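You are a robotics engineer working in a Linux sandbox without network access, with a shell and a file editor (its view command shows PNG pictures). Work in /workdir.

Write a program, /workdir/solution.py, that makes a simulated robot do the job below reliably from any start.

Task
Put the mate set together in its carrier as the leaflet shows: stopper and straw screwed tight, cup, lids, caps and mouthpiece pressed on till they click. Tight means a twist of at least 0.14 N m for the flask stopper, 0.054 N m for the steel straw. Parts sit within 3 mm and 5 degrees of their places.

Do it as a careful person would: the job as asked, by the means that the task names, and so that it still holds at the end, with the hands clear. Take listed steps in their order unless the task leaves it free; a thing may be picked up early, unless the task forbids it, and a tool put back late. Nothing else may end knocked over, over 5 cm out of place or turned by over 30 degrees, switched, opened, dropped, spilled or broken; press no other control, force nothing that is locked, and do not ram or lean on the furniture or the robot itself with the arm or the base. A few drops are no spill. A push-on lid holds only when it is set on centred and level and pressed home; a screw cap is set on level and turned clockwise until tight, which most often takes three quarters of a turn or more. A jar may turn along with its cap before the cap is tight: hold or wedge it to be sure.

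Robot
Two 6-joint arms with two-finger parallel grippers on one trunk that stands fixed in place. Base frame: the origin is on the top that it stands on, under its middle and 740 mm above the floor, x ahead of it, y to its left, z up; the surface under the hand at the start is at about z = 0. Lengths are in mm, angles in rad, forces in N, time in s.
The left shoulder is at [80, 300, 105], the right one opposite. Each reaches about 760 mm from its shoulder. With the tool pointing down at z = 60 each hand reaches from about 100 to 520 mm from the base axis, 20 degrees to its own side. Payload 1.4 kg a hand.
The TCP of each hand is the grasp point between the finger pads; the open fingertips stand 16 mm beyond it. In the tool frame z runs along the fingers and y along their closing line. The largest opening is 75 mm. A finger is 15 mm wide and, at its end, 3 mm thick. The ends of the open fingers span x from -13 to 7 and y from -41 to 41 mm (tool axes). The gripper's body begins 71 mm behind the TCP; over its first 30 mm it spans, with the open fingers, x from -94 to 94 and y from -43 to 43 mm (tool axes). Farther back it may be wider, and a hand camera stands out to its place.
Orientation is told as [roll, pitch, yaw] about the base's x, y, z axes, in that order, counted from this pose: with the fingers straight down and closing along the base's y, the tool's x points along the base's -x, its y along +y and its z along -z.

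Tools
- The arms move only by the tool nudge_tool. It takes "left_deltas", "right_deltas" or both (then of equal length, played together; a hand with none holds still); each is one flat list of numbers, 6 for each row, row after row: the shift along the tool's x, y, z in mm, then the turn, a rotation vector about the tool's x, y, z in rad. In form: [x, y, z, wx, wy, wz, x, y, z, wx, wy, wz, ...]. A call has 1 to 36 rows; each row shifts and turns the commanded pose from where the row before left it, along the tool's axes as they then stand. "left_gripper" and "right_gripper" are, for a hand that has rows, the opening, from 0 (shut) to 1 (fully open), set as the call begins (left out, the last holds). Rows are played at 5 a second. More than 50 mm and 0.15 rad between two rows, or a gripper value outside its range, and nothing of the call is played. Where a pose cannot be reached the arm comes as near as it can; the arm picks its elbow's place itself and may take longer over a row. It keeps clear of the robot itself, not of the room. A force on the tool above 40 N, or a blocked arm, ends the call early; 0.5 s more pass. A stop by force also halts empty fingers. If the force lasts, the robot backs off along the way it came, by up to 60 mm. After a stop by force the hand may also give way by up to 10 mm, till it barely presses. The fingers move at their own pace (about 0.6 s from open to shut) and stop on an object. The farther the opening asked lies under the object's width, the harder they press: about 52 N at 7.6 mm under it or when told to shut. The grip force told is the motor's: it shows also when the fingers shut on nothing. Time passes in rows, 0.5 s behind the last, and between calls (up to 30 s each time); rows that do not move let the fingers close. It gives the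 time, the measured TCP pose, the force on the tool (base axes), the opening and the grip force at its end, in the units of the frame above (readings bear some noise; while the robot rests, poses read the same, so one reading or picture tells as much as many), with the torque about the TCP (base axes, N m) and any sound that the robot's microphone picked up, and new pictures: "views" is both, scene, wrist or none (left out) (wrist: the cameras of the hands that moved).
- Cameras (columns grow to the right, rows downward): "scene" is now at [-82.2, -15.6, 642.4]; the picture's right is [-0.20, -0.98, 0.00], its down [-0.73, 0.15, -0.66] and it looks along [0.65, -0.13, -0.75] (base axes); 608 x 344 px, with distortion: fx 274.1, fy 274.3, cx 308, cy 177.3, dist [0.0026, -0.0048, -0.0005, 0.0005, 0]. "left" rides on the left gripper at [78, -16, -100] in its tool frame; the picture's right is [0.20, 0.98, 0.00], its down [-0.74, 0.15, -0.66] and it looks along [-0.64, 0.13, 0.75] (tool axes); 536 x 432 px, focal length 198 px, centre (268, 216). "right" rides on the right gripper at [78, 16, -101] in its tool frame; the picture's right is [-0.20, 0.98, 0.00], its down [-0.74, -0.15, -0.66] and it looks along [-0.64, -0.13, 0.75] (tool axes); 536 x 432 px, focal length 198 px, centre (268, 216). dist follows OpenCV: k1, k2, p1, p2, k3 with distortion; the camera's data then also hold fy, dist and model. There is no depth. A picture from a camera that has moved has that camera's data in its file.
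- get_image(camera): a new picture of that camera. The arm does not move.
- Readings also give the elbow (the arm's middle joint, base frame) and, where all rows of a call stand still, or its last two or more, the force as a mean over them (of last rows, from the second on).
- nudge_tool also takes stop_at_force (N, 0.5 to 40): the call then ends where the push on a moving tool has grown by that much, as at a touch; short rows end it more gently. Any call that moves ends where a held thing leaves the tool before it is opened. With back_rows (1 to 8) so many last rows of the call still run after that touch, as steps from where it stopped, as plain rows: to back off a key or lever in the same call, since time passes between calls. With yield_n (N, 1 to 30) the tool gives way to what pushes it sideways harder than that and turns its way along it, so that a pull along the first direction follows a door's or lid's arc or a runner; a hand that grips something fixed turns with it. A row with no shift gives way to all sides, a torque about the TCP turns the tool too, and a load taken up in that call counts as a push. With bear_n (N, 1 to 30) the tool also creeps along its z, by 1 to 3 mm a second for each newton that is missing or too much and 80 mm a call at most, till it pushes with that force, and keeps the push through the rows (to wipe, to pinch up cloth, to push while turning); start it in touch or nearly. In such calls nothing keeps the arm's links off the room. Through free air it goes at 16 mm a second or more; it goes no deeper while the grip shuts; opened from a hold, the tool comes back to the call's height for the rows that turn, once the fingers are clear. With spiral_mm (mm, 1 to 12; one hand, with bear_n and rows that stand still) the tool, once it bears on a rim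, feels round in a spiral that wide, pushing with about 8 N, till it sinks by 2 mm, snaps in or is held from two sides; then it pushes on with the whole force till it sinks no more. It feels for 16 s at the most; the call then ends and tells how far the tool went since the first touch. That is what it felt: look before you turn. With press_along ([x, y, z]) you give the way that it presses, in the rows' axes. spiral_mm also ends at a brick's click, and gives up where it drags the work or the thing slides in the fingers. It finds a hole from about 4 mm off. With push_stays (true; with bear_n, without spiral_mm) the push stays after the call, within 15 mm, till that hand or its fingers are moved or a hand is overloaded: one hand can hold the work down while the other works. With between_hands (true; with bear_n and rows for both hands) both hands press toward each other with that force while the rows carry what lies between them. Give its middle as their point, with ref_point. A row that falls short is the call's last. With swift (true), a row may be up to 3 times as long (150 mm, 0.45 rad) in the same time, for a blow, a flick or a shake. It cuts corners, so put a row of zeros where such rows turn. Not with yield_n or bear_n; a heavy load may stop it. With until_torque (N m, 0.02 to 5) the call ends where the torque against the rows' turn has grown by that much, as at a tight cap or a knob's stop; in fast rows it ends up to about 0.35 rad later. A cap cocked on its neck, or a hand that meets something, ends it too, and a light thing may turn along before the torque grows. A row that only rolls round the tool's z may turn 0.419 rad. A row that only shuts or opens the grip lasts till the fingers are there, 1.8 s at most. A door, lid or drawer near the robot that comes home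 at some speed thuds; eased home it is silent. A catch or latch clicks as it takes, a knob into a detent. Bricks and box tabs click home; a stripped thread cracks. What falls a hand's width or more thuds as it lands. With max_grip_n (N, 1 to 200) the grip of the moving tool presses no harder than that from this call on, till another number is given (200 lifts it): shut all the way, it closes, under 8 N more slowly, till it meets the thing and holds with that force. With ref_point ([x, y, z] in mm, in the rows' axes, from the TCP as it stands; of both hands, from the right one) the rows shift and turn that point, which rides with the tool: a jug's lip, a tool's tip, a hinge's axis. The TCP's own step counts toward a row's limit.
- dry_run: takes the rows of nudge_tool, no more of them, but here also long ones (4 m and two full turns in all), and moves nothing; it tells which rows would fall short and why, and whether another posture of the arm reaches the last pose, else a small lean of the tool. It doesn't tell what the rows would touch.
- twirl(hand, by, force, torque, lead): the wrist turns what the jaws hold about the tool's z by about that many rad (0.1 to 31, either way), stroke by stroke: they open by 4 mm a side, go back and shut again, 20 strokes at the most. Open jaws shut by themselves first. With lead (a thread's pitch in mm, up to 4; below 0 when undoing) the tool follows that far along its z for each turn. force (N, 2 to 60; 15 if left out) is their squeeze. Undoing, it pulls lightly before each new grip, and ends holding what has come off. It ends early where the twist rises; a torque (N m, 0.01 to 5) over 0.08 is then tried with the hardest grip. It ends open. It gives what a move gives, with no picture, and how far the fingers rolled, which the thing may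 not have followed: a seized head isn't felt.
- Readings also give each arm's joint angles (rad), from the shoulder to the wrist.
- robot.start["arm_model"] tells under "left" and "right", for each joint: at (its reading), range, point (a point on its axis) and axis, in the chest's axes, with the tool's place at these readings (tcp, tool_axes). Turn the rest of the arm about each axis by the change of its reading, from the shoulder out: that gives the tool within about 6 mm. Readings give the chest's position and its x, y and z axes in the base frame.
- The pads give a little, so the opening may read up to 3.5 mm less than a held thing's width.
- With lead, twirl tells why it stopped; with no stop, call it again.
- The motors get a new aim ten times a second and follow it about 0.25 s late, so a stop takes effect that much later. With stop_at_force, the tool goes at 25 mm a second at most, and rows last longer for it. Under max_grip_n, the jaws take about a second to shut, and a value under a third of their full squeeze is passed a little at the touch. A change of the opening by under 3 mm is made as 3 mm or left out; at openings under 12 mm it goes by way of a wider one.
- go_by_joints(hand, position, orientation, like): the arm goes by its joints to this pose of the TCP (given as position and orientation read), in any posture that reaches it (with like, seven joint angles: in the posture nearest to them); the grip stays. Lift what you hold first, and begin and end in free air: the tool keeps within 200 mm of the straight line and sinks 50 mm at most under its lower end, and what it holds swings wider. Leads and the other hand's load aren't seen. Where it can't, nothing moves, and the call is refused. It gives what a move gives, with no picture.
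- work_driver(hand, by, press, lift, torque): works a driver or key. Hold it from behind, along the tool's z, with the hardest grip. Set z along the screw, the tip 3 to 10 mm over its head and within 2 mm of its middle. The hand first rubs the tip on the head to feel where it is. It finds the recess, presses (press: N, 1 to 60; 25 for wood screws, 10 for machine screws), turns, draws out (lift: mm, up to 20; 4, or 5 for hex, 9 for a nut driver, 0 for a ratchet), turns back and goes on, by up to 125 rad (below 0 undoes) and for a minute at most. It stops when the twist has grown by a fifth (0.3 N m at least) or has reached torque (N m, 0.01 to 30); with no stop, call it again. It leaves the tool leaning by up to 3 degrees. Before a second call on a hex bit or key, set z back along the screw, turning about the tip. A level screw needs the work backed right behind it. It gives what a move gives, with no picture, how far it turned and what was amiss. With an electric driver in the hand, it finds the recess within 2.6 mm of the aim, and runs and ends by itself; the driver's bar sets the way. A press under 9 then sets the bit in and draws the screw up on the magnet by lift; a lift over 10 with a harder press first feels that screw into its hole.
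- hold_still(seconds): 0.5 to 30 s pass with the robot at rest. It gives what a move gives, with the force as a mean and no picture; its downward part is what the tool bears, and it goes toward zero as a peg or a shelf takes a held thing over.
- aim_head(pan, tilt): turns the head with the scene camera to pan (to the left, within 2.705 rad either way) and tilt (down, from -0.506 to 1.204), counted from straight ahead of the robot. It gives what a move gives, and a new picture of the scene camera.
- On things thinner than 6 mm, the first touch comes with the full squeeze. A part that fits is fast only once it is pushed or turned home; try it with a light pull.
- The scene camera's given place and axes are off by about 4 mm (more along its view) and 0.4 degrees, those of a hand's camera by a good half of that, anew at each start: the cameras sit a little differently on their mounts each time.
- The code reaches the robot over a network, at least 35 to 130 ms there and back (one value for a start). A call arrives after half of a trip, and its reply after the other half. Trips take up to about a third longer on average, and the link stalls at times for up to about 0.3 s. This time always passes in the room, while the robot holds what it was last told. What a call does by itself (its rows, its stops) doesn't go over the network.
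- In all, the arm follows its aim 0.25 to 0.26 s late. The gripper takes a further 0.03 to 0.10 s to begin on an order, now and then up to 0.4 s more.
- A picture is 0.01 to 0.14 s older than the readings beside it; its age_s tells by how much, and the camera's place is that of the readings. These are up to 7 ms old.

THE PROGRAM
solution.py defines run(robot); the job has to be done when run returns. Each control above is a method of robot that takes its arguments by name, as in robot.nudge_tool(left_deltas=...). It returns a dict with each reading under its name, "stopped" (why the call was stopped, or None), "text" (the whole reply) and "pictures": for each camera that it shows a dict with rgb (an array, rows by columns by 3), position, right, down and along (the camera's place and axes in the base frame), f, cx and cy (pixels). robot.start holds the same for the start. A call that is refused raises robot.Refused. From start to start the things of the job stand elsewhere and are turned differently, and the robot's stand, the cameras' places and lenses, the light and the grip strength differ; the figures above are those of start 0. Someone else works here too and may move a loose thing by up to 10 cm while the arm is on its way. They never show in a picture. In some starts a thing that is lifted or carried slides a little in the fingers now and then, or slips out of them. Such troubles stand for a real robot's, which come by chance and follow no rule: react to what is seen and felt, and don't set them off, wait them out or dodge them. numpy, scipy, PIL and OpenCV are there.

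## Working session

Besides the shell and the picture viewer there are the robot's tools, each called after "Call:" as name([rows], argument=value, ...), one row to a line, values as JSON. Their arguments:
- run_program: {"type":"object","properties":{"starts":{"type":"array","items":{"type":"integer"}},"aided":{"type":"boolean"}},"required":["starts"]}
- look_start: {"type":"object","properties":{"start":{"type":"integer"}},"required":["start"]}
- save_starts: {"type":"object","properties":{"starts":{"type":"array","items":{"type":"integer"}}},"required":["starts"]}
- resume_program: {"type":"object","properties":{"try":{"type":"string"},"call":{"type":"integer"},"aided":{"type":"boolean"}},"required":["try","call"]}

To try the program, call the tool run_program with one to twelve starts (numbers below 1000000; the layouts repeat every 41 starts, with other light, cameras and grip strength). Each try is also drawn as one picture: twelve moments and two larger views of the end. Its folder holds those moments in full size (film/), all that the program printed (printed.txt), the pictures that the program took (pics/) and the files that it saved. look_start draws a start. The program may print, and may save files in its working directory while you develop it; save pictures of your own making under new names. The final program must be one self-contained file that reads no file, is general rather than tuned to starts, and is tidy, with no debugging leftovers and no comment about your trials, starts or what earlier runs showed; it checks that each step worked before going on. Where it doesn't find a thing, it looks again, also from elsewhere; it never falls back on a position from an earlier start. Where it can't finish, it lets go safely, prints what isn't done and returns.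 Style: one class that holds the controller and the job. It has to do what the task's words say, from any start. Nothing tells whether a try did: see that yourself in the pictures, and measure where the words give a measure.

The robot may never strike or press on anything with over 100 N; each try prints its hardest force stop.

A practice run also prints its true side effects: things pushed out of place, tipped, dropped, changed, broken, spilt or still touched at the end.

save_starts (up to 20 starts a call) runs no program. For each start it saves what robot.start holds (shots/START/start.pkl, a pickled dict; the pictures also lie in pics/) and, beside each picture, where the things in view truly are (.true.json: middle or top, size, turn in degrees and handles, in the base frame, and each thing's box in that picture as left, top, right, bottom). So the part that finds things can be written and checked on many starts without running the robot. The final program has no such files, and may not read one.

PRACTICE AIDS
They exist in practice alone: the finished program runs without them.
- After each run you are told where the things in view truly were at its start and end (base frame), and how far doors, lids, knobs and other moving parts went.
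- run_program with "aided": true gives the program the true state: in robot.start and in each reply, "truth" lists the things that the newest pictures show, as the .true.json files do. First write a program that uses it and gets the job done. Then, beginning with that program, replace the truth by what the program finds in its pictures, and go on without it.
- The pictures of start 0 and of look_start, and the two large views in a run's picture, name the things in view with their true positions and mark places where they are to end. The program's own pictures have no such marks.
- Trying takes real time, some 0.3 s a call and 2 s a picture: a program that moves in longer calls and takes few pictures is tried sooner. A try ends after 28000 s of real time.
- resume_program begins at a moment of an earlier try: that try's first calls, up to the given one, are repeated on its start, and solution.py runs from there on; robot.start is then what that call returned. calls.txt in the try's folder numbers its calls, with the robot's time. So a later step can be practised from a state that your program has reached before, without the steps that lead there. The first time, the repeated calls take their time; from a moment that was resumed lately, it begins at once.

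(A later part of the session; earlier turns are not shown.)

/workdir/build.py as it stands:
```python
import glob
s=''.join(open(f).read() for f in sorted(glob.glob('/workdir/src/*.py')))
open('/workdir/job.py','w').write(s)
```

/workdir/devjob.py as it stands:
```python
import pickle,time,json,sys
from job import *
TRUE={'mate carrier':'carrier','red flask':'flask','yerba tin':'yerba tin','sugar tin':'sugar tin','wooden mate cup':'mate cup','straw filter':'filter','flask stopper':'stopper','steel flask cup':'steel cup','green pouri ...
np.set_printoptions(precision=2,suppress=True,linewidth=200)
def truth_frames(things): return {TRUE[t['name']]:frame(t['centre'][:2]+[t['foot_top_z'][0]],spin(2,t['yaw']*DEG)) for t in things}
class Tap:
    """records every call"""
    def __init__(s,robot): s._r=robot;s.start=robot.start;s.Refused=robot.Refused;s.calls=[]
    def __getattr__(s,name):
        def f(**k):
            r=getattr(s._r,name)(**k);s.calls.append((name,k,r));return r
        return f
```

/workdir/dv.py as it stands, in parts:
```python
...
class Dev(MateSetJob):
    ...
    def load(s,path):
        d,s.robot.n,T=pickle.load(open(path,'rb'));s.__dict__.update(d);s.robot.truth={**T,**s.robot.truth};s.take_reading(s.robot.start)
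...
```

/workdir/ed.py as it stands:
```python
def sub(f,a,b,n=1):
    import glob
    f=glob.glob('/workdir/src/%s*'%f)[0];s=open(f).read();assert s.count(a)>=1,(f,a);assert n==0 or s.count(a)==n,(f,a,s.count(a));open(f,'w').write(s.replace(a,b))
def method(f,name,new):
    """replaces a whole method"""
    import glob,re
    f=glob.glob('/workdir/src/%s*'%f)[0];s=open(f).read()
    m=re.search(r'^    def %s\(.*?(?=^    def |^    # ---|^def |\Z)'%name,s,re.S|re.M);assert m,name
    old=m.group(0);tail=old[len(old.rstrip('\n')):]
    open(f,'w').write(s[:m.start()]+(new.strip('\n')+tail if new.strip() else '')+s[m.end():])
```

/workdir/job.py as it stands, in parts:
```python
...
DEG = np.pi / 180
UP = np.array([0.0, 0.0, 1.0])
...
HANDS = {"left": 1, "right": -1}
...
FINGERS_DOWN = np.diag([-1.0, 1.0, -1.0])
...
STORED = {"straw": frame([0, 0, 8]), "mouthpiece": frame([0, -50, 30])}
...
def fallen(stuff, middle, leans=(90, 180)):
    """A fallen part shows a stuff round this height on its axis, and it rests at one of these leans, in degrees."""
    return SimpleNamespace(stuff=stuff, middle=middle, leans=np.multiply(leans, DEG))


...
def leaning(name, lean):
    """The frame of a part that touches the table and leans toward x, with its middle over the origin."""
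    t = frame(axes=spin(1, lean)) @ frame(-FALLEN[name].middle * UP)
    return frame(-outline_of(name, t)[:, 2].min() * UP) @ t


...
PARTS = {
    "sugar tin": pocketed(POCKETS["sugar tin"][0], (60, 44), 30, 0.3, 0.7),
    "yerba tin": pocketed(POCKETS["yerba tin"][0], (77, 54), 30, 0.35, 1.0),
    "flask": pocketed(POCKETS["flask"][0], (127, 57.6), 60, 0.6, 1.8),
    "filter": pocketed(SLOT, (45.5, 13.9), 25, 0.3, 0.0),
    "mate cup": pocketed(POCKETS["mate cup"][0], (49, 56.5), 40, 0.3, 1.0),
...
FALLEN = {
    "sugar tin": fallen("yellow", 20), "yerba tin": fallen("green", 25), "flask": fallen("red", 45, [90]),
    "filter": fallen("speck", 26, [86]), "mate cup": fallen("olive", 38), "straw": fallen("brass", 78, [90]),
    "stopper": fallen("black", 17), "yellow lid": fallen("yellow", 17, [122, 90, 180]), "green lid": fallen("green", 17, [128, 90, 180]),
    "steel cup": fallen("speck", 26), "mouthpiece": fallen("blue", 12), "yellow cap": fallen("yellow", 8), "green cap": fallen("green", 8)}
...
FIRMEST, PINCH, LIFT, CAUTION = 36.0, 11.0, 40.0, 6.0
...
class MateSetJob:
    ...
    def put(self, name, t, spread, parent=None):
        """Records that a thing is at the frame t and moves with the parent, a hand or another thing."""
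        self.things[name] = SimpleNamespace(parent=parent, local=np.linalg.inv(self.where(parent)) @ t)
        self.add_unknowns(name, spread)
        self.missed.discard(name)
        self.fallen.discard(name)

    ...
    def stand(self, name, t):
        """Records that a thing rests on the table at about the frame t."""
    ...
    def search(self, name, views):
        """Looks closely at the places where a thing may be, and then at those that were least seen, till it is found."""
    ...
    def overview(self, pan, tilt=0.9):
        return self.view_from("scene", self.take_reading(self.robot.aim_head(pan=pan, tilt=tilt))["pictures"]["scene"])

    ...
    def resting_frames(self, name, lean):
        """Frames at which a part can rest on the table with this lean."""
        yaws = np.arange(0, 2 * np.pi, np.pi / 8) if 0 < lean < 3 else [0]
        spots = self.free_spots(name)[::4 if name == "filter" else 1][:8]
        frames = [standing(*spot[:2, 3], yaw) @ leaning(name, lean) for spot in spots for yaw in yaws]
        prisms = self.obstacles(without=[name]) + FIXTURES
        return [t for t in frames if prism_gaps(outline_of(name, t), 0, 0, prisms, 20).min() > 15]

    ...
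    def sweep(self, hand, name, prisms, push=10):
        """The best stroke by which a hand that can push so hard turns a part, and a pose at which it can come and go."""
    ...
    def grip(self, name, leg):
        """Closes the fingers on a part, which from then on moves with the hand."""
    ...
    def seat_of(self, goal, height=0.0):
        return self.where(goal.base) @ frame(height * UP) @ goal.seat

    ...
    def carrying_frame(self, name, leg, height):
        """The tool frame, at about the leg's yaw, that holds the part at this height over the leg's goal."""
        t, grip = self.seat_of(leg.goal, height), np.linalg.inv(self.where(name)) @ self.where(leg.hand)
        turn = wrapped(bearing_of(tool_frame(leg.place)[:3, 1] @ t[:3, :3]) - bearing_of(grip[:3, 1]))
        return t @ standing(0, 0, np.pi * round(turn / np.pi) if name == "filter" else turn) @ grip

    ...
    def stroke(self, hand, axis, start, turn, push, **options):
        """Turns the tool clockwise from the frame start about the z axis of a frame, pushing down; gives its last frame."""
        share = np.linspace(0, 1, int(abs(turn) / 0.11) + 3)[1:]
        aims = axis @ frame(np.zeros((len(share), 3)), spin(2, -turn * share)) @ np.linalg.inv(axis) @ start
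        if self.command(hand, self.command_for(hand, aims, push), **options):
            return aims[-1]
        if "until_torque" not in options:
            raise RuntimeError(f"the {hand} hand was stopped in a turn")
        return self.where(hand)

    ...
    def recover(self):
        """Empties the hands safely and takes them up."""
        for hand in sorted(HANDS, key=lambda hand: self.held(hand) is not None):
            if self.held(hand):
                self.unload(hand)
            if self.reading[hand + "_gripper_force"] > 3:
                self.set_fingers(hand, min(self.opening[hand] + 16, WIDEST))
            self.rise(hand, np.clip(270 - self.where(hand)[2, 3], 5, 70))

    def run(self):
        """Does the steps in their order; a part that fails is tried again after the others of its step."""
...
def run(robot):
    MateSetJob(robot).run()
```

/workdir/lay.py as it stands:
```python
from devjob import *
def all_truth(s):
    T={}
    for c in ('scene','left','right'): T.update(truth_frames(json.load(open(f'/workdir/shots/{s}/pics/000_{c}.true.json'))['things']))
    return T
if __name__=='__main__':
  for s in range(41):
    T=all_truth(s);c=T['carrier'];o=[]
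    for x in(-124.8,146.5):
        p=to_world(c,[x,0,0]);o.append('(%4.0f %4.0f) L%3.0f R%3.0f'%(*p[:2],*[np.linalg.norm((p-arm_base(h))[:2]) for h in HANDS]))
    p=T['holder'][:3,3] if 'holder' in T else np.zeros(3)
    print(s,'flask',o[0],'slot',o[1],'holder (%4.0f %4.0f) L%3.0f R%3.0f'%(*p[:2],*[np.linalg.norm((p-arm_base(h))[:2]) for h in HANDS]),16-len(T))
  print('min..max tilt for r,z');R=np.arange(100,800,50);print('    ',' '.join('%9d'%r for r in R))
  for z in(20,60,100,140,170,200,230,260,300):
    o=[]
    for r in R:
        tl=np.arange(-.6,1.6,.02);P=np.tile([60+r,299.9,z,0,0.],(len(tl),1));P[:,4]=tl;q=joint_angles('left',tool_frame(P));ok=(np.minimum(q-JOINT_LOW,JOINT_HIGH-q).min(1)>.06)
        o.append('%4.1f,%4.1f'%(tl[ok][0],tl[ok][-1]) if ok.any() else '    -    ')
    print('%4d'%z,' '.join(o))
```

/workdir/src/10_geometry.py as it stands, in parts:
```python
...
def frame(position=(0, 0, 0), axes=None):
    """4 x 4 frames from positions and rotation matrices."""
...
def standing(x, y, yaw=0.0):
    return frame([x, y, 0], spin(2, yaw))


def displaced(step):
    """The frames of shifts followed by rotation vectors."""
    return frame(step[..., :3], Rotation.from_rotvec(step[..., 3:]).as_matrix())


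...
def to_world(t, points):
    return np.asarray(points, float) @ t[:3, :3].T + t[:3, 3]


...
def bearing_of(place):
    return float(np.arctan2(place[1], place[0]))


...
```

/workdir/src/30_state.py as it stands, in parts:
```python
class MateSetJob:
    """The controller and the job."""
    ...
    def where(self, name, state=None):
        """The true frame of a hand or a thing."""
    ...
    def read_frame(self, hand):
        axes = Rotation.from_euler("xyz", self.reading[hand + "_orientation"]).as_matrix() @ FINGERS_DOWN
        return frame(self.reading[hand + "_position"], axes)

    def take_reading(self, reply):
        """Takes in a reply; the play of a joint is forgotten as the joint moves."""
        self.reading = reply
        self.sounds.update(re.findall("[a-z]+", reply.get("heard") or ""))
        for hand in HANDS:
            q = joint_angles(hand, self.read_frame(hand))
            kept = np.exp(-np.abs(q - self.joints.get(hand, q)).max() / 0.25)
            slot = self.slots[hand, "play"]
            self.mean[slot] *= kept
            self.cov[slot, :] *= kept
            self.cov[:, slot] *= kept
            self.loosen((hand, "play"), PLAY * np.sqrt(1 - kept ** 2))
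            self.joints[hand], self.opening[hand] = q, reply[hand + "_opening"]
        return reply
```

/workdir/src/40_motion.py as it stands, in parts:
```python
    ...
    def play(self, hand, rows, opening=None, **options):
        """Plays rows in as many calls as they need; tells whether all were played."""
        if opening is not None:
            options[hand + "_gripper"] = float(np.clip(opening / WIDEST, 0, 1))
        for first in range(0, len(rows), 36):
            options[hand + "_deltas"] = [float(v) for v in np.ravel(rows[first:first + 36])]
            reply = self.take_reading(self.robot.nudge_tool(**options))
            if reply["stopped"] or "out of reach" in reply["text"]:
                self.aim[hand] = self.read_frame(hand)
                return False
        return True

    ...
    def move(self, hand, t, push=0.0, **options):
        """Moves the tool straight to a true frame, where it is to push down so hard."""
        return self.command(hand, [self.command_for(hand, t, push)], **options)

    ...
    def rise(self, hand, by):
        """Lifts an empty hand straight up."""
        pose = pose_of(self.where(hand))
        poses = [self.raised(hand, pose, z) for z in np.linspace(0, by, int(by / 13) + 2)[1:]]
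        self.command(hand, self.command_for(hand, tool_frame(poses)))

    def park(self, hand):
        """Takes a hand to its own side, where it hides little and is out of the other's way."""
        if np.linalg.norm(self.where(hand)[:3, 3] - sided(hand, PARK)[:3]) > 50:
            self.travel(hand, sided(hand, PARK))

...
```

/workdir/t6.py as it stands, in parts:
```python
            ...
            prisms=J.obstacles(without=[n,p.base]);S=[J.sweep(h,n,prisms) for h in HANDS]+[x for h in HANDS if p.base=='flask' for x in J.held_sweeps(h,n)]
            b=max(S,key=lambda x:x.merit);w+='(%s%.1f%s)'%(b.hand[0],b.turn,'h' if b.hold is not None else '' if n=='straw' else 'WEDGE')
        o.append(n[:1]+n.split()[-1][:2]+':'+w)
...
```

Call:
run_program(starts=[0,1,2,3,4,6], aided=true)

```text
start 0: the program ran to its end; ended at 0 s after 0 calls; force stops 0; side effects: none; picture: runs/032_start0/film.png
truly, at the start (base frame, mm): mate carrier middle [239.0, -145.0, 37.0], turned -82.0 degrees; red flask middle [608.0, 150.0, 93.0], turned -174.0 degrees; yerba tin middle [319.0, 141.0, 50.0], turned -108.0 degrees; sugar tin middle [524.0, -549.0, 39.0], turned 8.0 degrees; wooden mate cup middle [383.0, -258.0, 44.0], turned -99.0 degrees; straw filter middle [364.0, -11.0, 26.0], turned 33.0 degrees; flask stopper middle [505.0, 247.0, 16.0], turned -27.0 degrees; steel flask cup middle [377.0, 55.0, 27.0], turned 104.0 degrees; green pouring lid middle [543.0, 339.0, 21.0], turned -67.0 degrees; green spout cap middle [451.0, 42.0, 9.0], turned -159.0 degrees; yellow pouring lid middle [421.0, -75.0, 21.0], turned 120.0 degrees; yellow spout cap middle [463.0, -324.0, 9.0], turned -69.0 degrees; steel straw middle [353.0, -457.0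, 72.0], turned -112.0 degrees; blue mouthpiece middle [334.0, -503.0, 42.0], turned -112.0 degrees; straw holder middle [353.0, -457.0, 20.0], turned -22.0 degrees; leaflet middle [652.0, -155.0, 133.0], turned -92.0 degrees
truly, at the end (base frame, mm): mate carrier middle [239.0, -145.0, 37.0], turned -82.0 degrees; red flask middle [608.0, 150.0, 93.0], turned -174.0 degrees; yerba tin middle [319.0, 141.0, 50.0], turned -108.0 degrees; sugar tin middle [524.0, -549.0, 39.0], turned 8.0 degrees; wooden mate cup middle [383.0, -258.0, 44.0], turned -99.0 degrees; straw filter middle [364.0, -11.0, 26.0], turned 33.0 degrees; flask stopper middle [505.0, 247.0, 16.0], turned -27.0 degrees; steel flask cup middle [377.0, 55.0, 27.0], turned 104.0 degrees; green pouring lid middle [543.0, 339.0, 21.0], turned -67.0 degrees; green spout cap middle [451.0, 42.0, 9.0], turned -159.0 degrees; yellow pouring lid middle [421.0, -75.0, 21.0], turned 120.0 degrees; yellow spout cap middle [463.0, -324.0, 9.0], turned -69.0 degrees; steel straw middle [353.0, -457.0, 72.0], turned -112.0 degrees; blue mouthpiece middle [334.0, -503.0, 42.0], turned -112.0 degrees; straw holder middle [353.0, -457.0, 20.0], turned -22.0 degrees; leaflet middle [652.0, -155.0, 133.0], turned -92.0 degrees
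^^^^^^^^^^^^^^^^^^^^^^
  File "/workdir/dv.py", line 39, in observe
    F=super().observe(view,names,without);s.shots+=1;s.F=F
  File "/workdir/job.py", line 1220, in observe
    if self.things[name].parent:
       ~~~~~~~~~~~^^^^^^
KeyError: 'left'

start 1: the program ran to its end; ended at 0 s after 0 calls; force stops 0; side effects: none; picture: runs/032_start1/film.png
truly, at the start (base frame, mm): mate carrier middle [290.0, -52.0, 37.0], turned 178.0 degrees; red flask middle [443.0, 326.0, 93.0], turned -100.0 degrees; yerba tin middle [436.0, 413.0, 50.0], turned -22.0 degrees; sugar tin middle [413.0, -471.0, 39.0], turned 109.0 degrees; wooden mate cup middle [583.0, -323.0, 44.0], turned 77.0 degrees; straw filter middle [515.0, -51.0, 26.0], turned 78.0 degrees; flask stopper middle [363.0, 211.0, 16.0], turned 170.0 degrees; steel flask cup middle [531.0, 311.0, 27.0], turned 159.0 degrees; green pouring lid middle [232.0, 263.0, 21.0], turned -69.0 degrees; yellow pouring lid middle [278.0, -162.0, 21.0], turned -72.0 degrees; yellow spout cap middle [523.0, -211.0, 9.0], turned 69.0 degrees; steel straw middle [455.0, -323.0, 72.0], turned -88.0 degrees; blue mouthpiece middle [456.0, -373.0, 42.0], turned -88.0 degrees; straw holder middle [455.0, -323.0, 20.0], turned 2.0 degrees; leaflet middle [667.0, -40.0, 133.0], turned -89.0 degrees
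truly, at the end (base frame, mm): mate carrier middle [290.0, -52.0, 37.0], turned 178.0 degrees; red flask middle [443.0, 326.0, 93.0], turned -100.0 degrees; yerba tin middle [436.0, 413.0, 50.0], turned -22.0 degrees; sugar tin middle [413.0, -471.0, 39.0], turned 109.0 degrees; wooden mate cup middle [583.0, -323.0, 44.0], turned 77.0 degrees; straw filter middle [515.0, -51.0, 26.0], turned 78.0 degrees; flask stopper middle [363.0, 211.0, 16.0], turned 170.0 degrees; steel flask cup middle [531.0, 311.0, 27.0], turned 159.0 degrees; green pouring lid middle [232.0, 263.0, 21.0], turned -69.0 degrees; yellow pouring lid middle [278.0, -162.0, 21.0], turned -72.0 degrees; yellow spout cap middle [523.0, -211.0, 9.0], turned 69.0 degrees; steel straw middle [455.0, -323.0, 72.0], turned -88.0 degrees; blue mouthpiece middle [456.0, -373.0, 42.0], turned -88.0 degrees; straw holder middle [455.0, -323.0, 20.0], turned 2.0 degrees; leaflet middle [667.0, -40.0, 133.0], turned -89.0 degrees
^^^^^^^^^^^^^^^^^^^^^^
  File "/workdir/dv.py", line 39, in observe
    F=super().observe(view,names,without);s.shots+=1;s.F=F
  File "/workdir/job.py", line 1220, in observe
    if self.things[name].parent:
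       ~~~~~~~~~~~^^^^^^
KeyError: 'left'

start 2: the program ran to its end; ended at 0 s after 0 calls; force stops 0; side effects: none; picture: runs/032_start2/film.png
truly, at the start (base frame, mm): mate carrier middle [359.0, 87.0, 37.0], turned 101.0 degrees; red flask middle [374.0, 616.0, 93.0], turned -114.0 degrees; yerba tin middle [186.0, 478.0, 50.0], turned 75.0 degrees; sugar tin middle [386.0, -353.0, 39.0], turned 52.0 degrees; wooden mate cup middle [554.0, -199.0, 44.0], turned -176.0 degrees; straw filter middle [523.0, 55.0, 26.0], turned -117.0 degrees; flask stopper middle [216.0, 382.0, 16.0], turned -63.0 degrees; steel flask cup middle [519.0, 513.0, 27.0], turned 150.0 degrees; green pouring lid middle [374.0, 417.0, 21.0], turned 155.0 degrees; green spout cap middle [509.0, 163.0, 9.0], turned 48.0 degrees; yellow pouring lid middle [290.0, -212.0, 21.0], turned 120.0 degrees; yellow spout cap middle [604.0, -263.0, 9.0], turned 150.0 degrees; steel straw middle [403.0, -193.0, 72.0], turned -83.0 degrees; blue mouthpiece middle [409.0, -243.0, 42.0], turned -83.0 degrees; straw holder middle [403.0, -193.0, 20.0], turned 7.0 degrees; leaflet middle [670.0, 147.0, 133.0], turned -91.0 degrees
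truly, at the end (base frame, mm): mate carrier middle [359.0, 87.0, 37.0], turned 101.0 degrees; red flask middle [374.0, 616.0, 93.0], turned -114.0 degrees; yerba tin middle [186.0, 478.0, 50.0], turned 75.0 degrees; sugar tin middle [386.0, -353.0, 39.0], turned 52.0 degrees; wooden mate cup middle [554.0, -199.0, 44.0], turned -176.0 degrees; straw filter middle [523.0, 55.0, 26.0], turned -117.0 degrees; flask stopper middle [216.0, 382.0, 16.0], turned -63.0 degrees; steel flask cup middle [519.0, 513.0, 27.0], turned 150.0 degrees; green pouring lid middle [374.0, 417.0, 21.0], turned 155.0 degrees; green spout cap middle [509.0, 163.0, 9.0], turned 48.0 degrees; yellow pouring lid middle [290.0, -212.0, 21.0], turned 120.0 degrees; yellow spout cap middle [604.0, -263.0, 9.0], turned 150.0 degrees; steel straw middle [403.0, -193.0, 72.0], turned -83.0 degrees; blue mouthpiece middle [409.0, -243.0, 42.0], turned -83.0 degrees; straw holder middle [403.0, -193.0, 20.0], turned 7.0 degrees; leaflet middle [670.0, 147.0, 133.0], turned -91.0 degrees
^^^^^^^^^^^^^^^^^^^^^^
  File "/workdir/dv.py", line 39, in observe
    F=super().observe(view,names,without);s.shots+=1;s.F=F
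  File "/workdir/job.py", line 1220, in observe
    if self.things[name].parent:
       ~~~~~~~~~~~^^^^^^
KeyError: 'left'

start 3: the program ran to its end; ended at 0 s after 0 calls; force stops 0; side effects: none; picture: runs/032_start3/film.png
truly, at the start (base frame, mm): mate carrier middle [198.0, 5.0, 37.0], turned -101.0 degrees; red flask middle [377.0, 179.0, 93.0], turned -144.0 degrees; yerba tin middle [476.0, 186.0, 50.0], turned 151.0 degrees; sugar tin middle [607.0, -330.0, 39.0], turned -83.0 degrees; wooden mate cup middle [354.0, -86.0, 44.0], turned -97.0 degrees; straw filter middle [461.0, -186.0, 26.0], turned -174.0 degrees; flask stopper middle [469.0, -135.0, 16.0], turned -109.0 degrees; steel flask cup middle [373.0, 413.0, 27.0], turned 161.0 degrees; green pouring lid middle [547.0, 366.0, 21.0], turned 98.0 degrees; green spout cap middle [371.0, 97.0, 9.0], turned 152.0 degrees; yellow pouring lid middle [551.0, -508.0, 21.0], turned -58.0 degrees; yellow spout cap middle [421.0, -437.0, 9.0], turned 142.0 degrees; steel straw middle [361.0, -218.0, 72.0], turned -67.0 degrees; blue mouthpiece middle [380.0, -264.0, 42.0], turned -67.0 degrees; straw holder middle [361.0, -218.0, 20.0], turned 23.0 degrees; leaflet middle [663.0, 26.0, 133.0], turned -85.0 degrees
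truly, at the end (base frame, mm): mate carrier middle [198.0, 5.0, 37.0], turned -101.0 degrees; red flask middle [377.0, 179.0, 93.0], turned -144.0 degrees; yerba tin middle [476.0, 186.0, 50.0], turned 151.0 degrees; sugar tin middle [607.0, -330.0, 39.0], turned -83.0 degrees; wooden mate cup middle [354.0, -86.0, 44.0], turned -97.0 degrees; straw filter middle [461.0, -186.0, 26.0], turned -174.0 degrees; flask stopper middle [469.0, -135.0, 16.0], turned -109.0 degrees; steel flask cup middle [373.0, 413.0, 27.0], turned 161.0 degrees; green pouring lid middle [547.0, 366.0, 21.0], turned 98.0 degrees; green spout cap middle [371.0, 97.0, 9.0], turned 152.0 degrees; yellow pouring lid middle [551.0, -508.0, 21.0], turned -58.0 degrees; yellow spout cap middle [421.0, -437.0, 9.0], turned 142.0 degrees; steel straw middle [361.0, -218.0, 72.0], turned -67.0 degrees; blue mouthpiece middle [380.0, -264.0, 42.0], turned -67.0 degrees; straw holder middle [361.0, -218.0, 20.0], turned 23.0 degrees; leaflet middle [663.0, 26.0, 133.0], turned -85.0 degrees
^^^^^^^^^^^^^^^^^^^^^^
  File "/workdir/dv.py", line 39, in observe
    F=super().observe(view,names,without);s.shots+=1;s.F=F
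  File "/workdir/job.py", line 1220, in observe
    if self.things[name].parent:
       ~~~~~~~~~~~^^^^^^
KeyError: 'left'

start 4: the program ran to its end; ended at 0 s after 0 calls; force stops 0; side effects: none; picture: runs/032_start4/film.png
truly, at the start (base frame, mm): mate carrier middle [261.0, 22.0, 37.0], turned 174.0 degrees; red flask middle [372.0, 352.0, 93.0], turned 157.0 degrees; yerba tin middle [201.0, 195.0, 50.0], turned -146.0 degrees; sugar tin middle [80.0, -147.0, 39.0], turned -176.0 degrees; wooden mate cup middle [508.0, -373.0, 44.0], turned -57.0 degrees; straw filter middle [192.0, -76.0, 26.0], turned -49.0 degrees; flask stopper middle [320.0, 202.0, 16.0], turned -5.0 degrees; steel flask cup middle [546.0, 302.0, 27.0], turned 19.0 degrees; green pouring lid middle [414.0, 223.0, 21.0], turned 26.0 degrees; green spout cap middle [300.0, 292.0, 9.0], turned -84.0 degrees; yellow pouring lid middle [419.0, -91.0, 21.0], turned 108.0 degrees; yellow spout cap middle [344.0, -106.0, 9.0], turned 168.0 degrees; steel straw middle [229.0, -367.0, 72.0], turned -126.0 degrees; straw holder middle [229.0, -367.0, 20.0], turned -36.0 degrees; leaflet middle [607.0, -23.0, 133.0], turned -92.0 degrees
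truly, at the end (base frame, mm): mate carrier middle [261.0, 22.0, 37.0], turned 174.0 degrees; red flask middle [372.0, 352.0, 93.0], turned 157.0 degrees; yerba tin middle [201.0, 195.0, 50.0], turned -146.0 degrees; sugar tin middle [80.0, -147.0, 39.0], turned -176.0 degrees; wooden mate cup middle [508.0, -373.0, 44.0], turned -57.0 degrees; straw filter middle [192.0, -76.0, 26.0], turned -49.0 degrees; flask stopper middle [320.0, 202.0, 16.0], turned -5.0 degrees; steel flask cup middle [546.0, 302.0, 27.0], turned 19.0 degrees; green pouring lid middle [414.0, 223.0, 21.0], turned 26.0 degrees; green spout cap middle [300.0, 292.0, 9.0], turned -84.0 degrees; yellow pouring lid middle [419.0, -91.0, 21.0], turned 108.0 degrees; yellow spout cap middle [344.0, -106.0, 9.0], turned 168.0 degrees; steel straw middle [229.0, -367.0, 72.0], turned -126.0 degrees; straw holder middle [229.0, -367.0, 20.0], turned -36.0 degrees; leaflet middle [607.0, -23.0, 133.0], turned -92.0 degrees
^^^^^^^^^^^^^^^^^^^^^^
  File "/workdir/dv.py", line 39, in observe
    F=super().observe(view,names,without);s.shots+=1;s.F=F
  File "/workdir/job.py", line 1220, in observe
    if self.things[name].parent:
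       ~~~~~~~~~~~^^^^^^
KeyError: 'left'

start 6: the program ran to its end; ended at 0 s after 0 calls; force stops 0; side effects: none; picture: runs/032_start6/film.png
truly, at the start (base frame, mm): mate carrier middle [249.0, -21.0, 37.0], turned 1.0 degrees; red flask middle [574.0, 253.0, 93.0], turned -29.0 degrees; yerba tin middle [466.0, 183.0, 50.0], turned -151.0 degrees; wooden mate cup middle [510.0, -98.0, 44.0], turned 90.0 degrees; straw filter middle [274.0, -235.0, 26.0], turned -99.0 degrees; flask stopper middle [447.0, 371.0, 16.0], turned -42.0 degrees; steel flask cup middle [363.0, 405.0, 27.0], turned 157.0 degrees; green pouring lid middle [197.0, 217.0, 21.0], turned -122.0 degrees; green spout cap middle [291.0, 161.0, 9.0], turned -15.0 degrees; yellow pouring lid middle [391.0, -145.0, 21.0], turned -130.0 degrees; yellow spout cap middle [305.0, -187.0, 9.0], turned 37.0 degrees; steel straw middle [470.0, -366.0, 72.0], turned -76.0 degrees; straw holder middle [470.0, -366.0, 20.0], turned 14.0 degrees; leaflet middle [668.0, -121.0, 133.0], turned -87.0 degrees
truly, at the end (base frame, mm): mate carrier middle [249.0, -21.0, 37.0], turned 1.0 degrees; red flask middle [574.0, 253.0, 93.0], turned -29.0 degrees; yerba tin middle [466.0, 183.0, 50.0], turned -151.0 degrees; wooden mate cup middle [510.0, -98.0, 44.0], turned 90.0 degrees; straw filter middle [274.0, -235.0, 26.0], turned -99.0 degrees; flask stopper middle [447.0, 371.0, 16.0], turned -42.0 degrees; steel flask cup middle [363.0, 405.0, 27.0], turned 157.0 degrees; green pouring lid middle [197.0, 217.0, 21.0], turned -122.0 degrees; green spout cap middle [291.0, 161.0, 9.0], turned -15.0 degrees; yellow pouring lid middle [391.0, -145.0, 21.0], turned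 -130.0 degrees; yellow spout cap middle [305.0, -187.0, 9.0], turned 37.0 degrees; steel straw middle [470.0, -366.0, 72.0], turned -76.0 degrees; straw holder middle [470.0, -366.0, 20.0], turned 14.0 degrees; leaflet middle [668.0, -121.0, 133.0], turned -87.0 degrees
^^^^^^^^^^^^^^^^^^^^^^
  File "/workdir/dv.py", line 39, in observe
    F=super().observe(view,names,without);s.shots+=1;s.F=F
  File "/workdir/job.py", line 1220, in observe
    if self.things[name].parent:
       ~~~~~~~~~~~^^^^^^
KeyError: 'left'
```

```bash
cd /workdir; cat > /tmp/e.py <<'E'
import sys,re,glob;sys.path.insert(0,'/workdir')
from ed import *
sub('50','''                if self.things[name].parent:
''','''                if name in self.fallen and self.things[name].parent:
''')
E
python /tmp/e.py; python build.py; cat > mock.py <<'E'
"""kinematic mock: mock.py smoke | mock.py START.. [drop=NAME:LEAN]  (perception stubbed)"""
from lay import *
import traceback
class Fake:
    class Refused(Exception): pass
    def __init__(s,start):
        s.start=pickle.load(open(f'/workdir/shots/{start}/start.pkl','rb'));s.r=dict(s.start,stopped=None,text='');s.n=0;s.J=None;s.force={}
        s.t={h:frame(s.r[h+'_position'],Rotation.from_euler('xyz',s.r[h+'_orientation']).as_matrix()@FINGERS_DOWN) for h in HANDS}
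    def nudge_tool(s,**k):
        s.n+=1;r=s.r=dict(s.r,heard='snap',stopped=None)
        for h in HANDS:
            for row in np.reshape(k.get(h+'_deltas',[]),(-1,6)):
                assert np.linalg.norm(row[:3])<=50 and np.linalg.norm(row[3:])<=.15;s.t[h]=s.t[h]@displaced(row)
            r[h+'_position']=s.t[h][:3,3];r[h+'_orientation']=Rotation.from_matrix(s.t[h][:3,:3]@FINGERS_DOWN).as_euler('xyz')
            if h+'_gripper' in k:
                o=k[h+'_gripper']*75;r[h+'_gripper_force']=30*(o==0)
                if o==0:
                    p=to_world(s.J.where(h),PINCH*UP);n=min((n for n in PARTS if n in s.J.things),key=lambda n:np.linalg.norm(to_world(s.J.where(n),PARTS[n].grip[0]*UP)-p));o=PARTS[n].grip[1]-1
                r[h+'_opening']=o
        if 'until_torque' in k: r['stopped']='torque'
        return r
    def aim_head(s,**k): s.n+=1;return s.r
    hold_still=aim_head
class Blind(MateSetJob):
    drop={}
    def survey(s):
        for n,t in s.T.items():
            if n not in STORED: s.put(n,t,[1]*6)
        for n in STORED: s.put(n,s.T['holder']@STORED[n],[1]*6,'holder')
        for h in HANDS: s.rise(h,130);s.park(h)
    def look(s,*h,views=None): return {n:1 for n in s.things}
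    def check_load(s,n,c): return True
    def recheck(s,v): return False
    def orient(s,*a): pass
    def look_around(s,*a): return []
    def watch(s,*a): return False
    def lower(s,name,leg): s.move(leg.hand,s.carrying_frame(name,leg,leg.goal.rest))
    def find(s,n):
        if n in s.drop:
            lean=s.drop.pop(n)*DEG;F=[t for t in s.resting_frames(n,lean)];s.stand(n,frame([40,30,0])@F[s.rng.integers(len(F))])
        if n in s.fallen:
            t=s.where(n);l=np.arccos(t[2,2].clip(-1,1));L=np.r_[0,FALLEN[n].leans];s.stand(n,standing(*to_world(t,FALLEN[n].middle*UP)[:2],bearing_of(t[:3,2]))@leaning(n,L[np.argmin(abs(L-l))]))
    def pick(s,n,leg): s.o.append('%s%s%.0f/%.0f%s'%(n[0]+n.split()[-1][:2]+':',leg.hand[0].upper(),leg.pick[4]*10,leg.merit,'' if leg.goal.base else '>'));super().pick(n,leg)
    def tighten(s,n,sweep,wedged):
        s.o.append('(%s%.1f%s)'%(sweep.hand[0],sweep.turn,'W%d'%sweep.push if wedged else 'h'*(sweep.hold is not None)));s.put(n,s.seat_of(PARTS[n]),[1]*6,PARTS[n].base);super().tighten(n,sweep,wedged)
    def attempt(s,f,*a):
        r=super().attempt(f,*a)
        if not r: s.o.append('[%s]'%(s.reason if isinstance(s.reason,RuntimeError) else ''.join(traceback.format_exception(s.reason))[-500:]))
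        return r
if __name__=='__main__':
    if sys.argv[1]=='smoke':
        import os,dv;os.makedirs('/tmp/smoke',exist_ok=True);R=Fake(0);os.chdir('/tmp/smoke');os.system('rm -f *');J=R.J=dv.Dev(R);J.robot.truth={}
        J.tour=lambda h:[];J.look_around=lambda *a:[J.overview(0)];J.search=lambda *a:MateSetJob.search(J,*a) if a[0]=='flask' else 0
        J.survey();J.fallen.add('flask');J.attempt(J.find,'flask');print(open('log.txt').read()[-700:])
    else:
        for st in [int(a) for a in sys.argv[1:] if a.isdigit()]:
            R=Fake(st);J=R.J=Blind(R);J.T=all_truth(st);J.o=[];t0=time.process_time()
            J.drop={a.split(':')[0]:int(a.split(':')[1]) for a in sys.argv[1:] if ':' in a}
            if 'holder' not in J.T: print(st,'no holder');continue
            J.left=[n for n in J.left if n in J.T or n in STORED]
            print(st,end=' ');J.run();print('   ',' '.join(J.o)[:900],R.n,'calls %.0fs'%(time.process_time()-t0),flush=True)
E
python mock.py smoke 2>&1 | tail -12 | cut -c1-250; python mock.py 0 straw:90 "yellow cap:180" flask:90 filter:86 "green lid:128" 2>&1 | tail; python mock.py 12 2>&1 | tail
```

```text
    J.survey();J.fallen.add('flask');J.attempt(J.find,'flask');print(open('log.txt').read()[-700:])
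    ~~~~~~~~^^
  File "/workdir/dv.py", line 72, in survey
    super().survey();log('survey',s.errors());s.save('survey')
    ~~~~~~~~~~~~~~^^
  File "/workdir/job.py", line 1484, in survey
    self.observe(self.view_from(hand, pictures[hand]), [hand])
    ~~~~~~~~~~~~^^^^^^^^^^^^^^^^^^^^^^^^^^^^^^^^^^^^^^^^^^^^^^
  File "/workdir/dv.py", line 38, in observe
    pickle.dump(({k:v for k,v in s.__dict__.items() if k not in SKIP},view.raw,s.robot.truth),open('s%04d_%s.pkl'%(s.robot.n,view.camera),'wb'))
    ~~~~~~~~~~~^^^^^^^^^^^^^^^^^^^^^^^^^^^^^^^^^^^^^^^^^^^^^^^^^^^^^^^^^^^^^^^^^^^^^^^^^^^^^^^^^^^^^^^^^^^^^^^^^^^^^^^^^^^^^^^^^^^^^^^^^^^^^^^^^
_pickle.PicklingError: Can't pickle <function <lambda> at 0x7efeea7d1580>: attribute lookup <lambda> on __main__ failed
0 The mate set is put together.
    sti:R4/14 yti:L3/14 ffl:L-1/8> ffl:L6/14 ffi:L-6/8> ffi:R3/13 mcu:R3/13 sst:L-3/9 (r2.0) sst:L5/14 (r1.6h) yli:R2/13 gli:L-8/-10> gli:R5/12 scu:L5/14 mmo:R4/13 yca:L-6/1> yca:R7/6> yca:R2/13 gca:R4/13 333 calls 23s
12 Not done: stopper (no clear way for the left hand).
    yca:R2/14> sti:R3/14 yti:R3/13 ffl:R5/10 ffi:R3/13 mcu:R3/14 sst:R5/12 (r2.0) sst:L5/14> sst:R7/13 [no clear way for the left hand] [no clear way for the left hand] [no clear way for the left hand] [no clear way for the left hand] [no clear way for the left hand] [no clear way for the left hand] yli:R0/12 gli:L7/10 scu:R9/6 mmo:R6/11 yca:R2/14 gca:R7/7 264 calls 17s
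```

```bash
cd /workdir && ls && wc -l src/*.py job.py dv.py mock.py && cat solution.py && cat mock.py
```

```text
__pycache__
ba.py
ba2.py
ba_out.pkl
ba_prep.py
ba_views.pkl
build.py
carfit.pkl
carfit.py
closeup.py
dev.py
devjob.py
dv.py
ed.py
errfit.py
errfit2.py
fall.py
fingerfit.py
hues.py
job.py
kin.py
lay.py
lg.sh
mem.txt
mock.py
mont.py
o1.txt
o2.txt
ov.py
pics
r2.sh
replay.py
rp.py
runs
rv.sh
shapefit.py
shapes.txt
shapes_fit.txt
shots
solution.py
src
src_ctx10
src_ctx11
src_ctx8
src_ctx9
start0
t1.py
t10.py
t11.py
t12.py
t13.py
t14.py
t15.py
t16.py
t17.py
t18.py
t19.py
t2.py
t20.py
t3.py
t4.py
t4h.py
t5.py
t6.py
t7.py
t8.py
t9.py
tab.py
tab2.py
v
vis.py
vs.py
vz.py
   242 src/10_geometry.py
   229 src/20_shapes.py
    86 src/22_parts.py
   177 src/25_pictures.py
   130 src/30_state.py
   233 src/40_motion.py
   417 src/50_seeing.py
   207 src/55_plans.py
   328 src/60_handling.py
   114 src/80_job.py
  2163 job.py
   140 dv.py
    61 mock.py
  4527 total
import sys,os
os.environ['OMP_NUM_THREADS']='1'
sys.path.insert(0,'/workdir')
from dv import *
def f(J):
    J.survey();start=int(os.getcwd().split('start')[-1]);rng=np.random.default_rng(start)
    def drop(name):
        J.find(name)
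        o=[(m[3:8].max(),h,p[3:8].reshape(-1,5)[np.argmax(m[3:8]+p[3:8,:,4]*4)]) for h in HANDS for p,m in [J.grasp_merits(h,name,J.where(name))]]
        m,h,p=max(o,key=lambda x:x[0])
        if m<-50: raise RuntimeError('cannot pick')
        spots=J.free_spots(name);J.pick(name,SimpleNamespace(hand=h,pick=p))
        for s in spots:
            z=max(PARTS[name].grip[0]+45,rng.uniform(105,140));g=np.r_[s[:2,3],z,bearing_of(s[:3,3]-arm_base(h)),min(p[4]+1.0,1.4)]
            if np.linalg.norm((s[:3,3]-arm_base(h))[:2])>330 and J.attempt(J.travel,h,g): break
        t=J.where(h)@frame(axes=spin(2,rng.choice([-1.3,1.3])))
        if SHAPES[name].height<60 and J.room(h,t[None],60,J.obstacles(h))[0]>15: J.move(h,t)
        J.set_fingers(h,75);J.set_fingers(h,0);J.robot.hold_still(seconds=2);J.move(h,tool_frame(g));J.recover()
    def right(name):
        for k in range(5):
            J.find(name)
            if k==0: log('DROPPED',J.yaws(name))
            if upright(J.where(name)): return
            leg=J.take(name,J.plan)
            if leg.goal.base: J.start_thread(name,leg);return
            J.set_down(name,leg)
    L=['mouthpiece','sugar tin','yellow cap','stopper','green lid','filter','straw','flask','green cap','steel cup','yellow lid','mate cup','yerba tin']
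    for n in [L[(start*5+k)%13] for k in range(5)]:
        J.caution=CAUTION
        if n=='straw' and not J.attempt(J.assemble,'filter'): J.attempt(J.recover);continue
        log(J.robot.n,'DROP',n)
        if not J.attempt(drop,n): J.attempt(J.recover);continue
        for k in range(3):
            if J.attempt(right,n): break
            J.attempt(J.recover)
        for h in HANDS: J.park(h)
        J.overview(0);log(J.robot.n,'RESULT',J.yaws(n),'lost' if J.lost(n) else '',J.errors());J.save(n)
def run(robot): go(robot,None,f)
"""kinematic mock: mock.py smoke | mock.py START.. [drop=NAME:LEAN]  (perception stubbed)"""
from lay import *
import traceback
class Fake:
    class Refused(Exception): pass
    def __init__(s,start):
        s.start=pickle.load(open(f'/workdir/shots/{start}/start.pkl','rb'));s.r=dict(s.start,stopped=None,text='');s.n=0;s.J=None;s.force={}
        s.t={h:frame(s.r[h+'_position'],Rotation.from_euler('xyz',s.r[h+'_orientation']).as_matrix()@FINGERS_DOWN) for h in HANDS}
    def nudge_tool(s,**k):
        s.n+=1;r=s.r=dict(s.r,heard='snap',stopped=None)
        for h in HANDS:
            for row in np.reshape(k.get(h+'_deltas',[]),(-1,6)):
                assert np.linalg.norm(row[:3])<=50 and np.linalg.norm(row[3:])<=.15;s.t[h]=s.t[h]@displaced(row)
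            r[h+'_position']=s.t[h][:3,3];r[h+'_orientation']=Rotation.from_matrix(s.t[h][:3,:3]@FINGERS_DOWN).as_euler('xyz')
            if h+'_gripper' in k:
                o=k[h+'_gripper']*75;r[h+'_gripper_force']=30*(o==0)
                if o==0:
                    p=to_world(s.J.where(h),PINCH*UP);n=min((n for n in PARTS if n in s.J.things),key=lambda n:np.linalg.norm(to_world(s.J.where(n),PARTS[n].grip[0]*UP)-p));o=PARTS[n].grip[1]-1
                r[h+'_opening']=o
        if 'until_torque' in k: r['stopped']='torque'
        return r
    def aim_head(s,**k): s.n+=1;return s.r
    hold_still=aim_head
class Blind(MateSetJob):
    drop={}
    def survey(s):
        for n,t in s.T.items():
            if n not in STORED: s.put(n,t,[1]*6)
        for n in STORED: s.put(n,s.T['holder']@STORED[n],[1]*6,'holder')
        for h in HANDS: s.rise(h,130);s.park(h)
    def look(s,*h,views=None): return {n:1 for n in s.things}
    def check_load(s,n,c): return True
    def recheck(s,v): return False
    def orient(s,*a): pass
    def look_around(s,*a): return []
    def watch(s,*a): return False
    def lower(s,name,leg): s.move(leg.hand,s.carrying_frame(name,leg,leg.goal.rest))
    def find(s,n):
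        if n in s.drop:
            lean=s.drop.pop(n)*DEG;F=[t for t in s.resting_frames(n,lean)];s.stand(n,frame([40,30,0])@F[s.rng.integers(len(F))])
        if n in s.fallen:
            t=s.where(n);l=np.arccos(t[2,2].clip(-1,1));L=np.r_[0,FALLEN[n].leans];s.stand(n,standing(*to_world(t,FALLEN[n].middle*UP)[:2],bearing_of(t[:3,2]))@leaning(n,L[np.argmin(abs(L-l))]))
    def pick(s,n,leg): s.o.append('%s%s%.0f/%.0f%s'%(n[0]+n.split()[-1][:2]+':',leg.hand[0].upper(),leg.pick[4]*10,leg.merit,'' if leg.goal.base else '>'));super().pick(n,leg)
    def tighten(s,n,sweep,wedged):
        s.o.append('(%s%.1f%s)'%(sweep.hand[0],sweep.turn,'W%d'%sweep.push if wedged else 'h'*(sweep.hold is not None)));s.put(n,s.seat_of(PARTS[n]),[1]*6,PARTS[n].base);super().tighten(n,sweep,wedged)
    def attempt(s,f,*a):
        r=super().attempt(f,*a)
        if not r: s.o.append('[%s]'%(s.reason if isinstance(s.reason,RuntimeError) else ''.join(traceback.format_exception(s.reason))[-500:]))
        return r
if __name__=='__main__':
    if sys.argv[1]=='smoke':
        import os,dv;os.makedirs('/tmp/smoke',exist_ok=True);R=Fake(0);os.chdir('/tmp/smoke');os.system('rm -f *');J=R.J=dv.Dev(R);J.robot.truth={}
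        J.tour=lambda h:[];J.look_around=lambda *a:[J.overview(0)];J.search=lambda *a:MateSetJob.search(J,*a) if a[0]=='flask' else 0
        J.survey();J.fallen.add('flask');J.attempt(J.find,'flask');print(open('log.txt').read()[-700:])
    else:
        for st in [int(a) for a in sys.argv[1:] if a.isdigit()]:
            R=Fake(st);J=R.J=Blind(R);J.T=all_truth(st);J.o=[];t0=time.process_time()
            J.drop={a.split(':')[0]:int(a.split(':')[1]) for a in sys.argv[1:] if ':' in a}
            if 'holder' not in J.T: print(st,'no holder');continue
            J.left=[n for n in J.left if n in J.T or n in STORED]
            print(st,end=' ');J.run();print('   ',' '.join(J.o)[:900],R.n,'calls %.0fs'%(time.process_time()-t0),flush=True)
```

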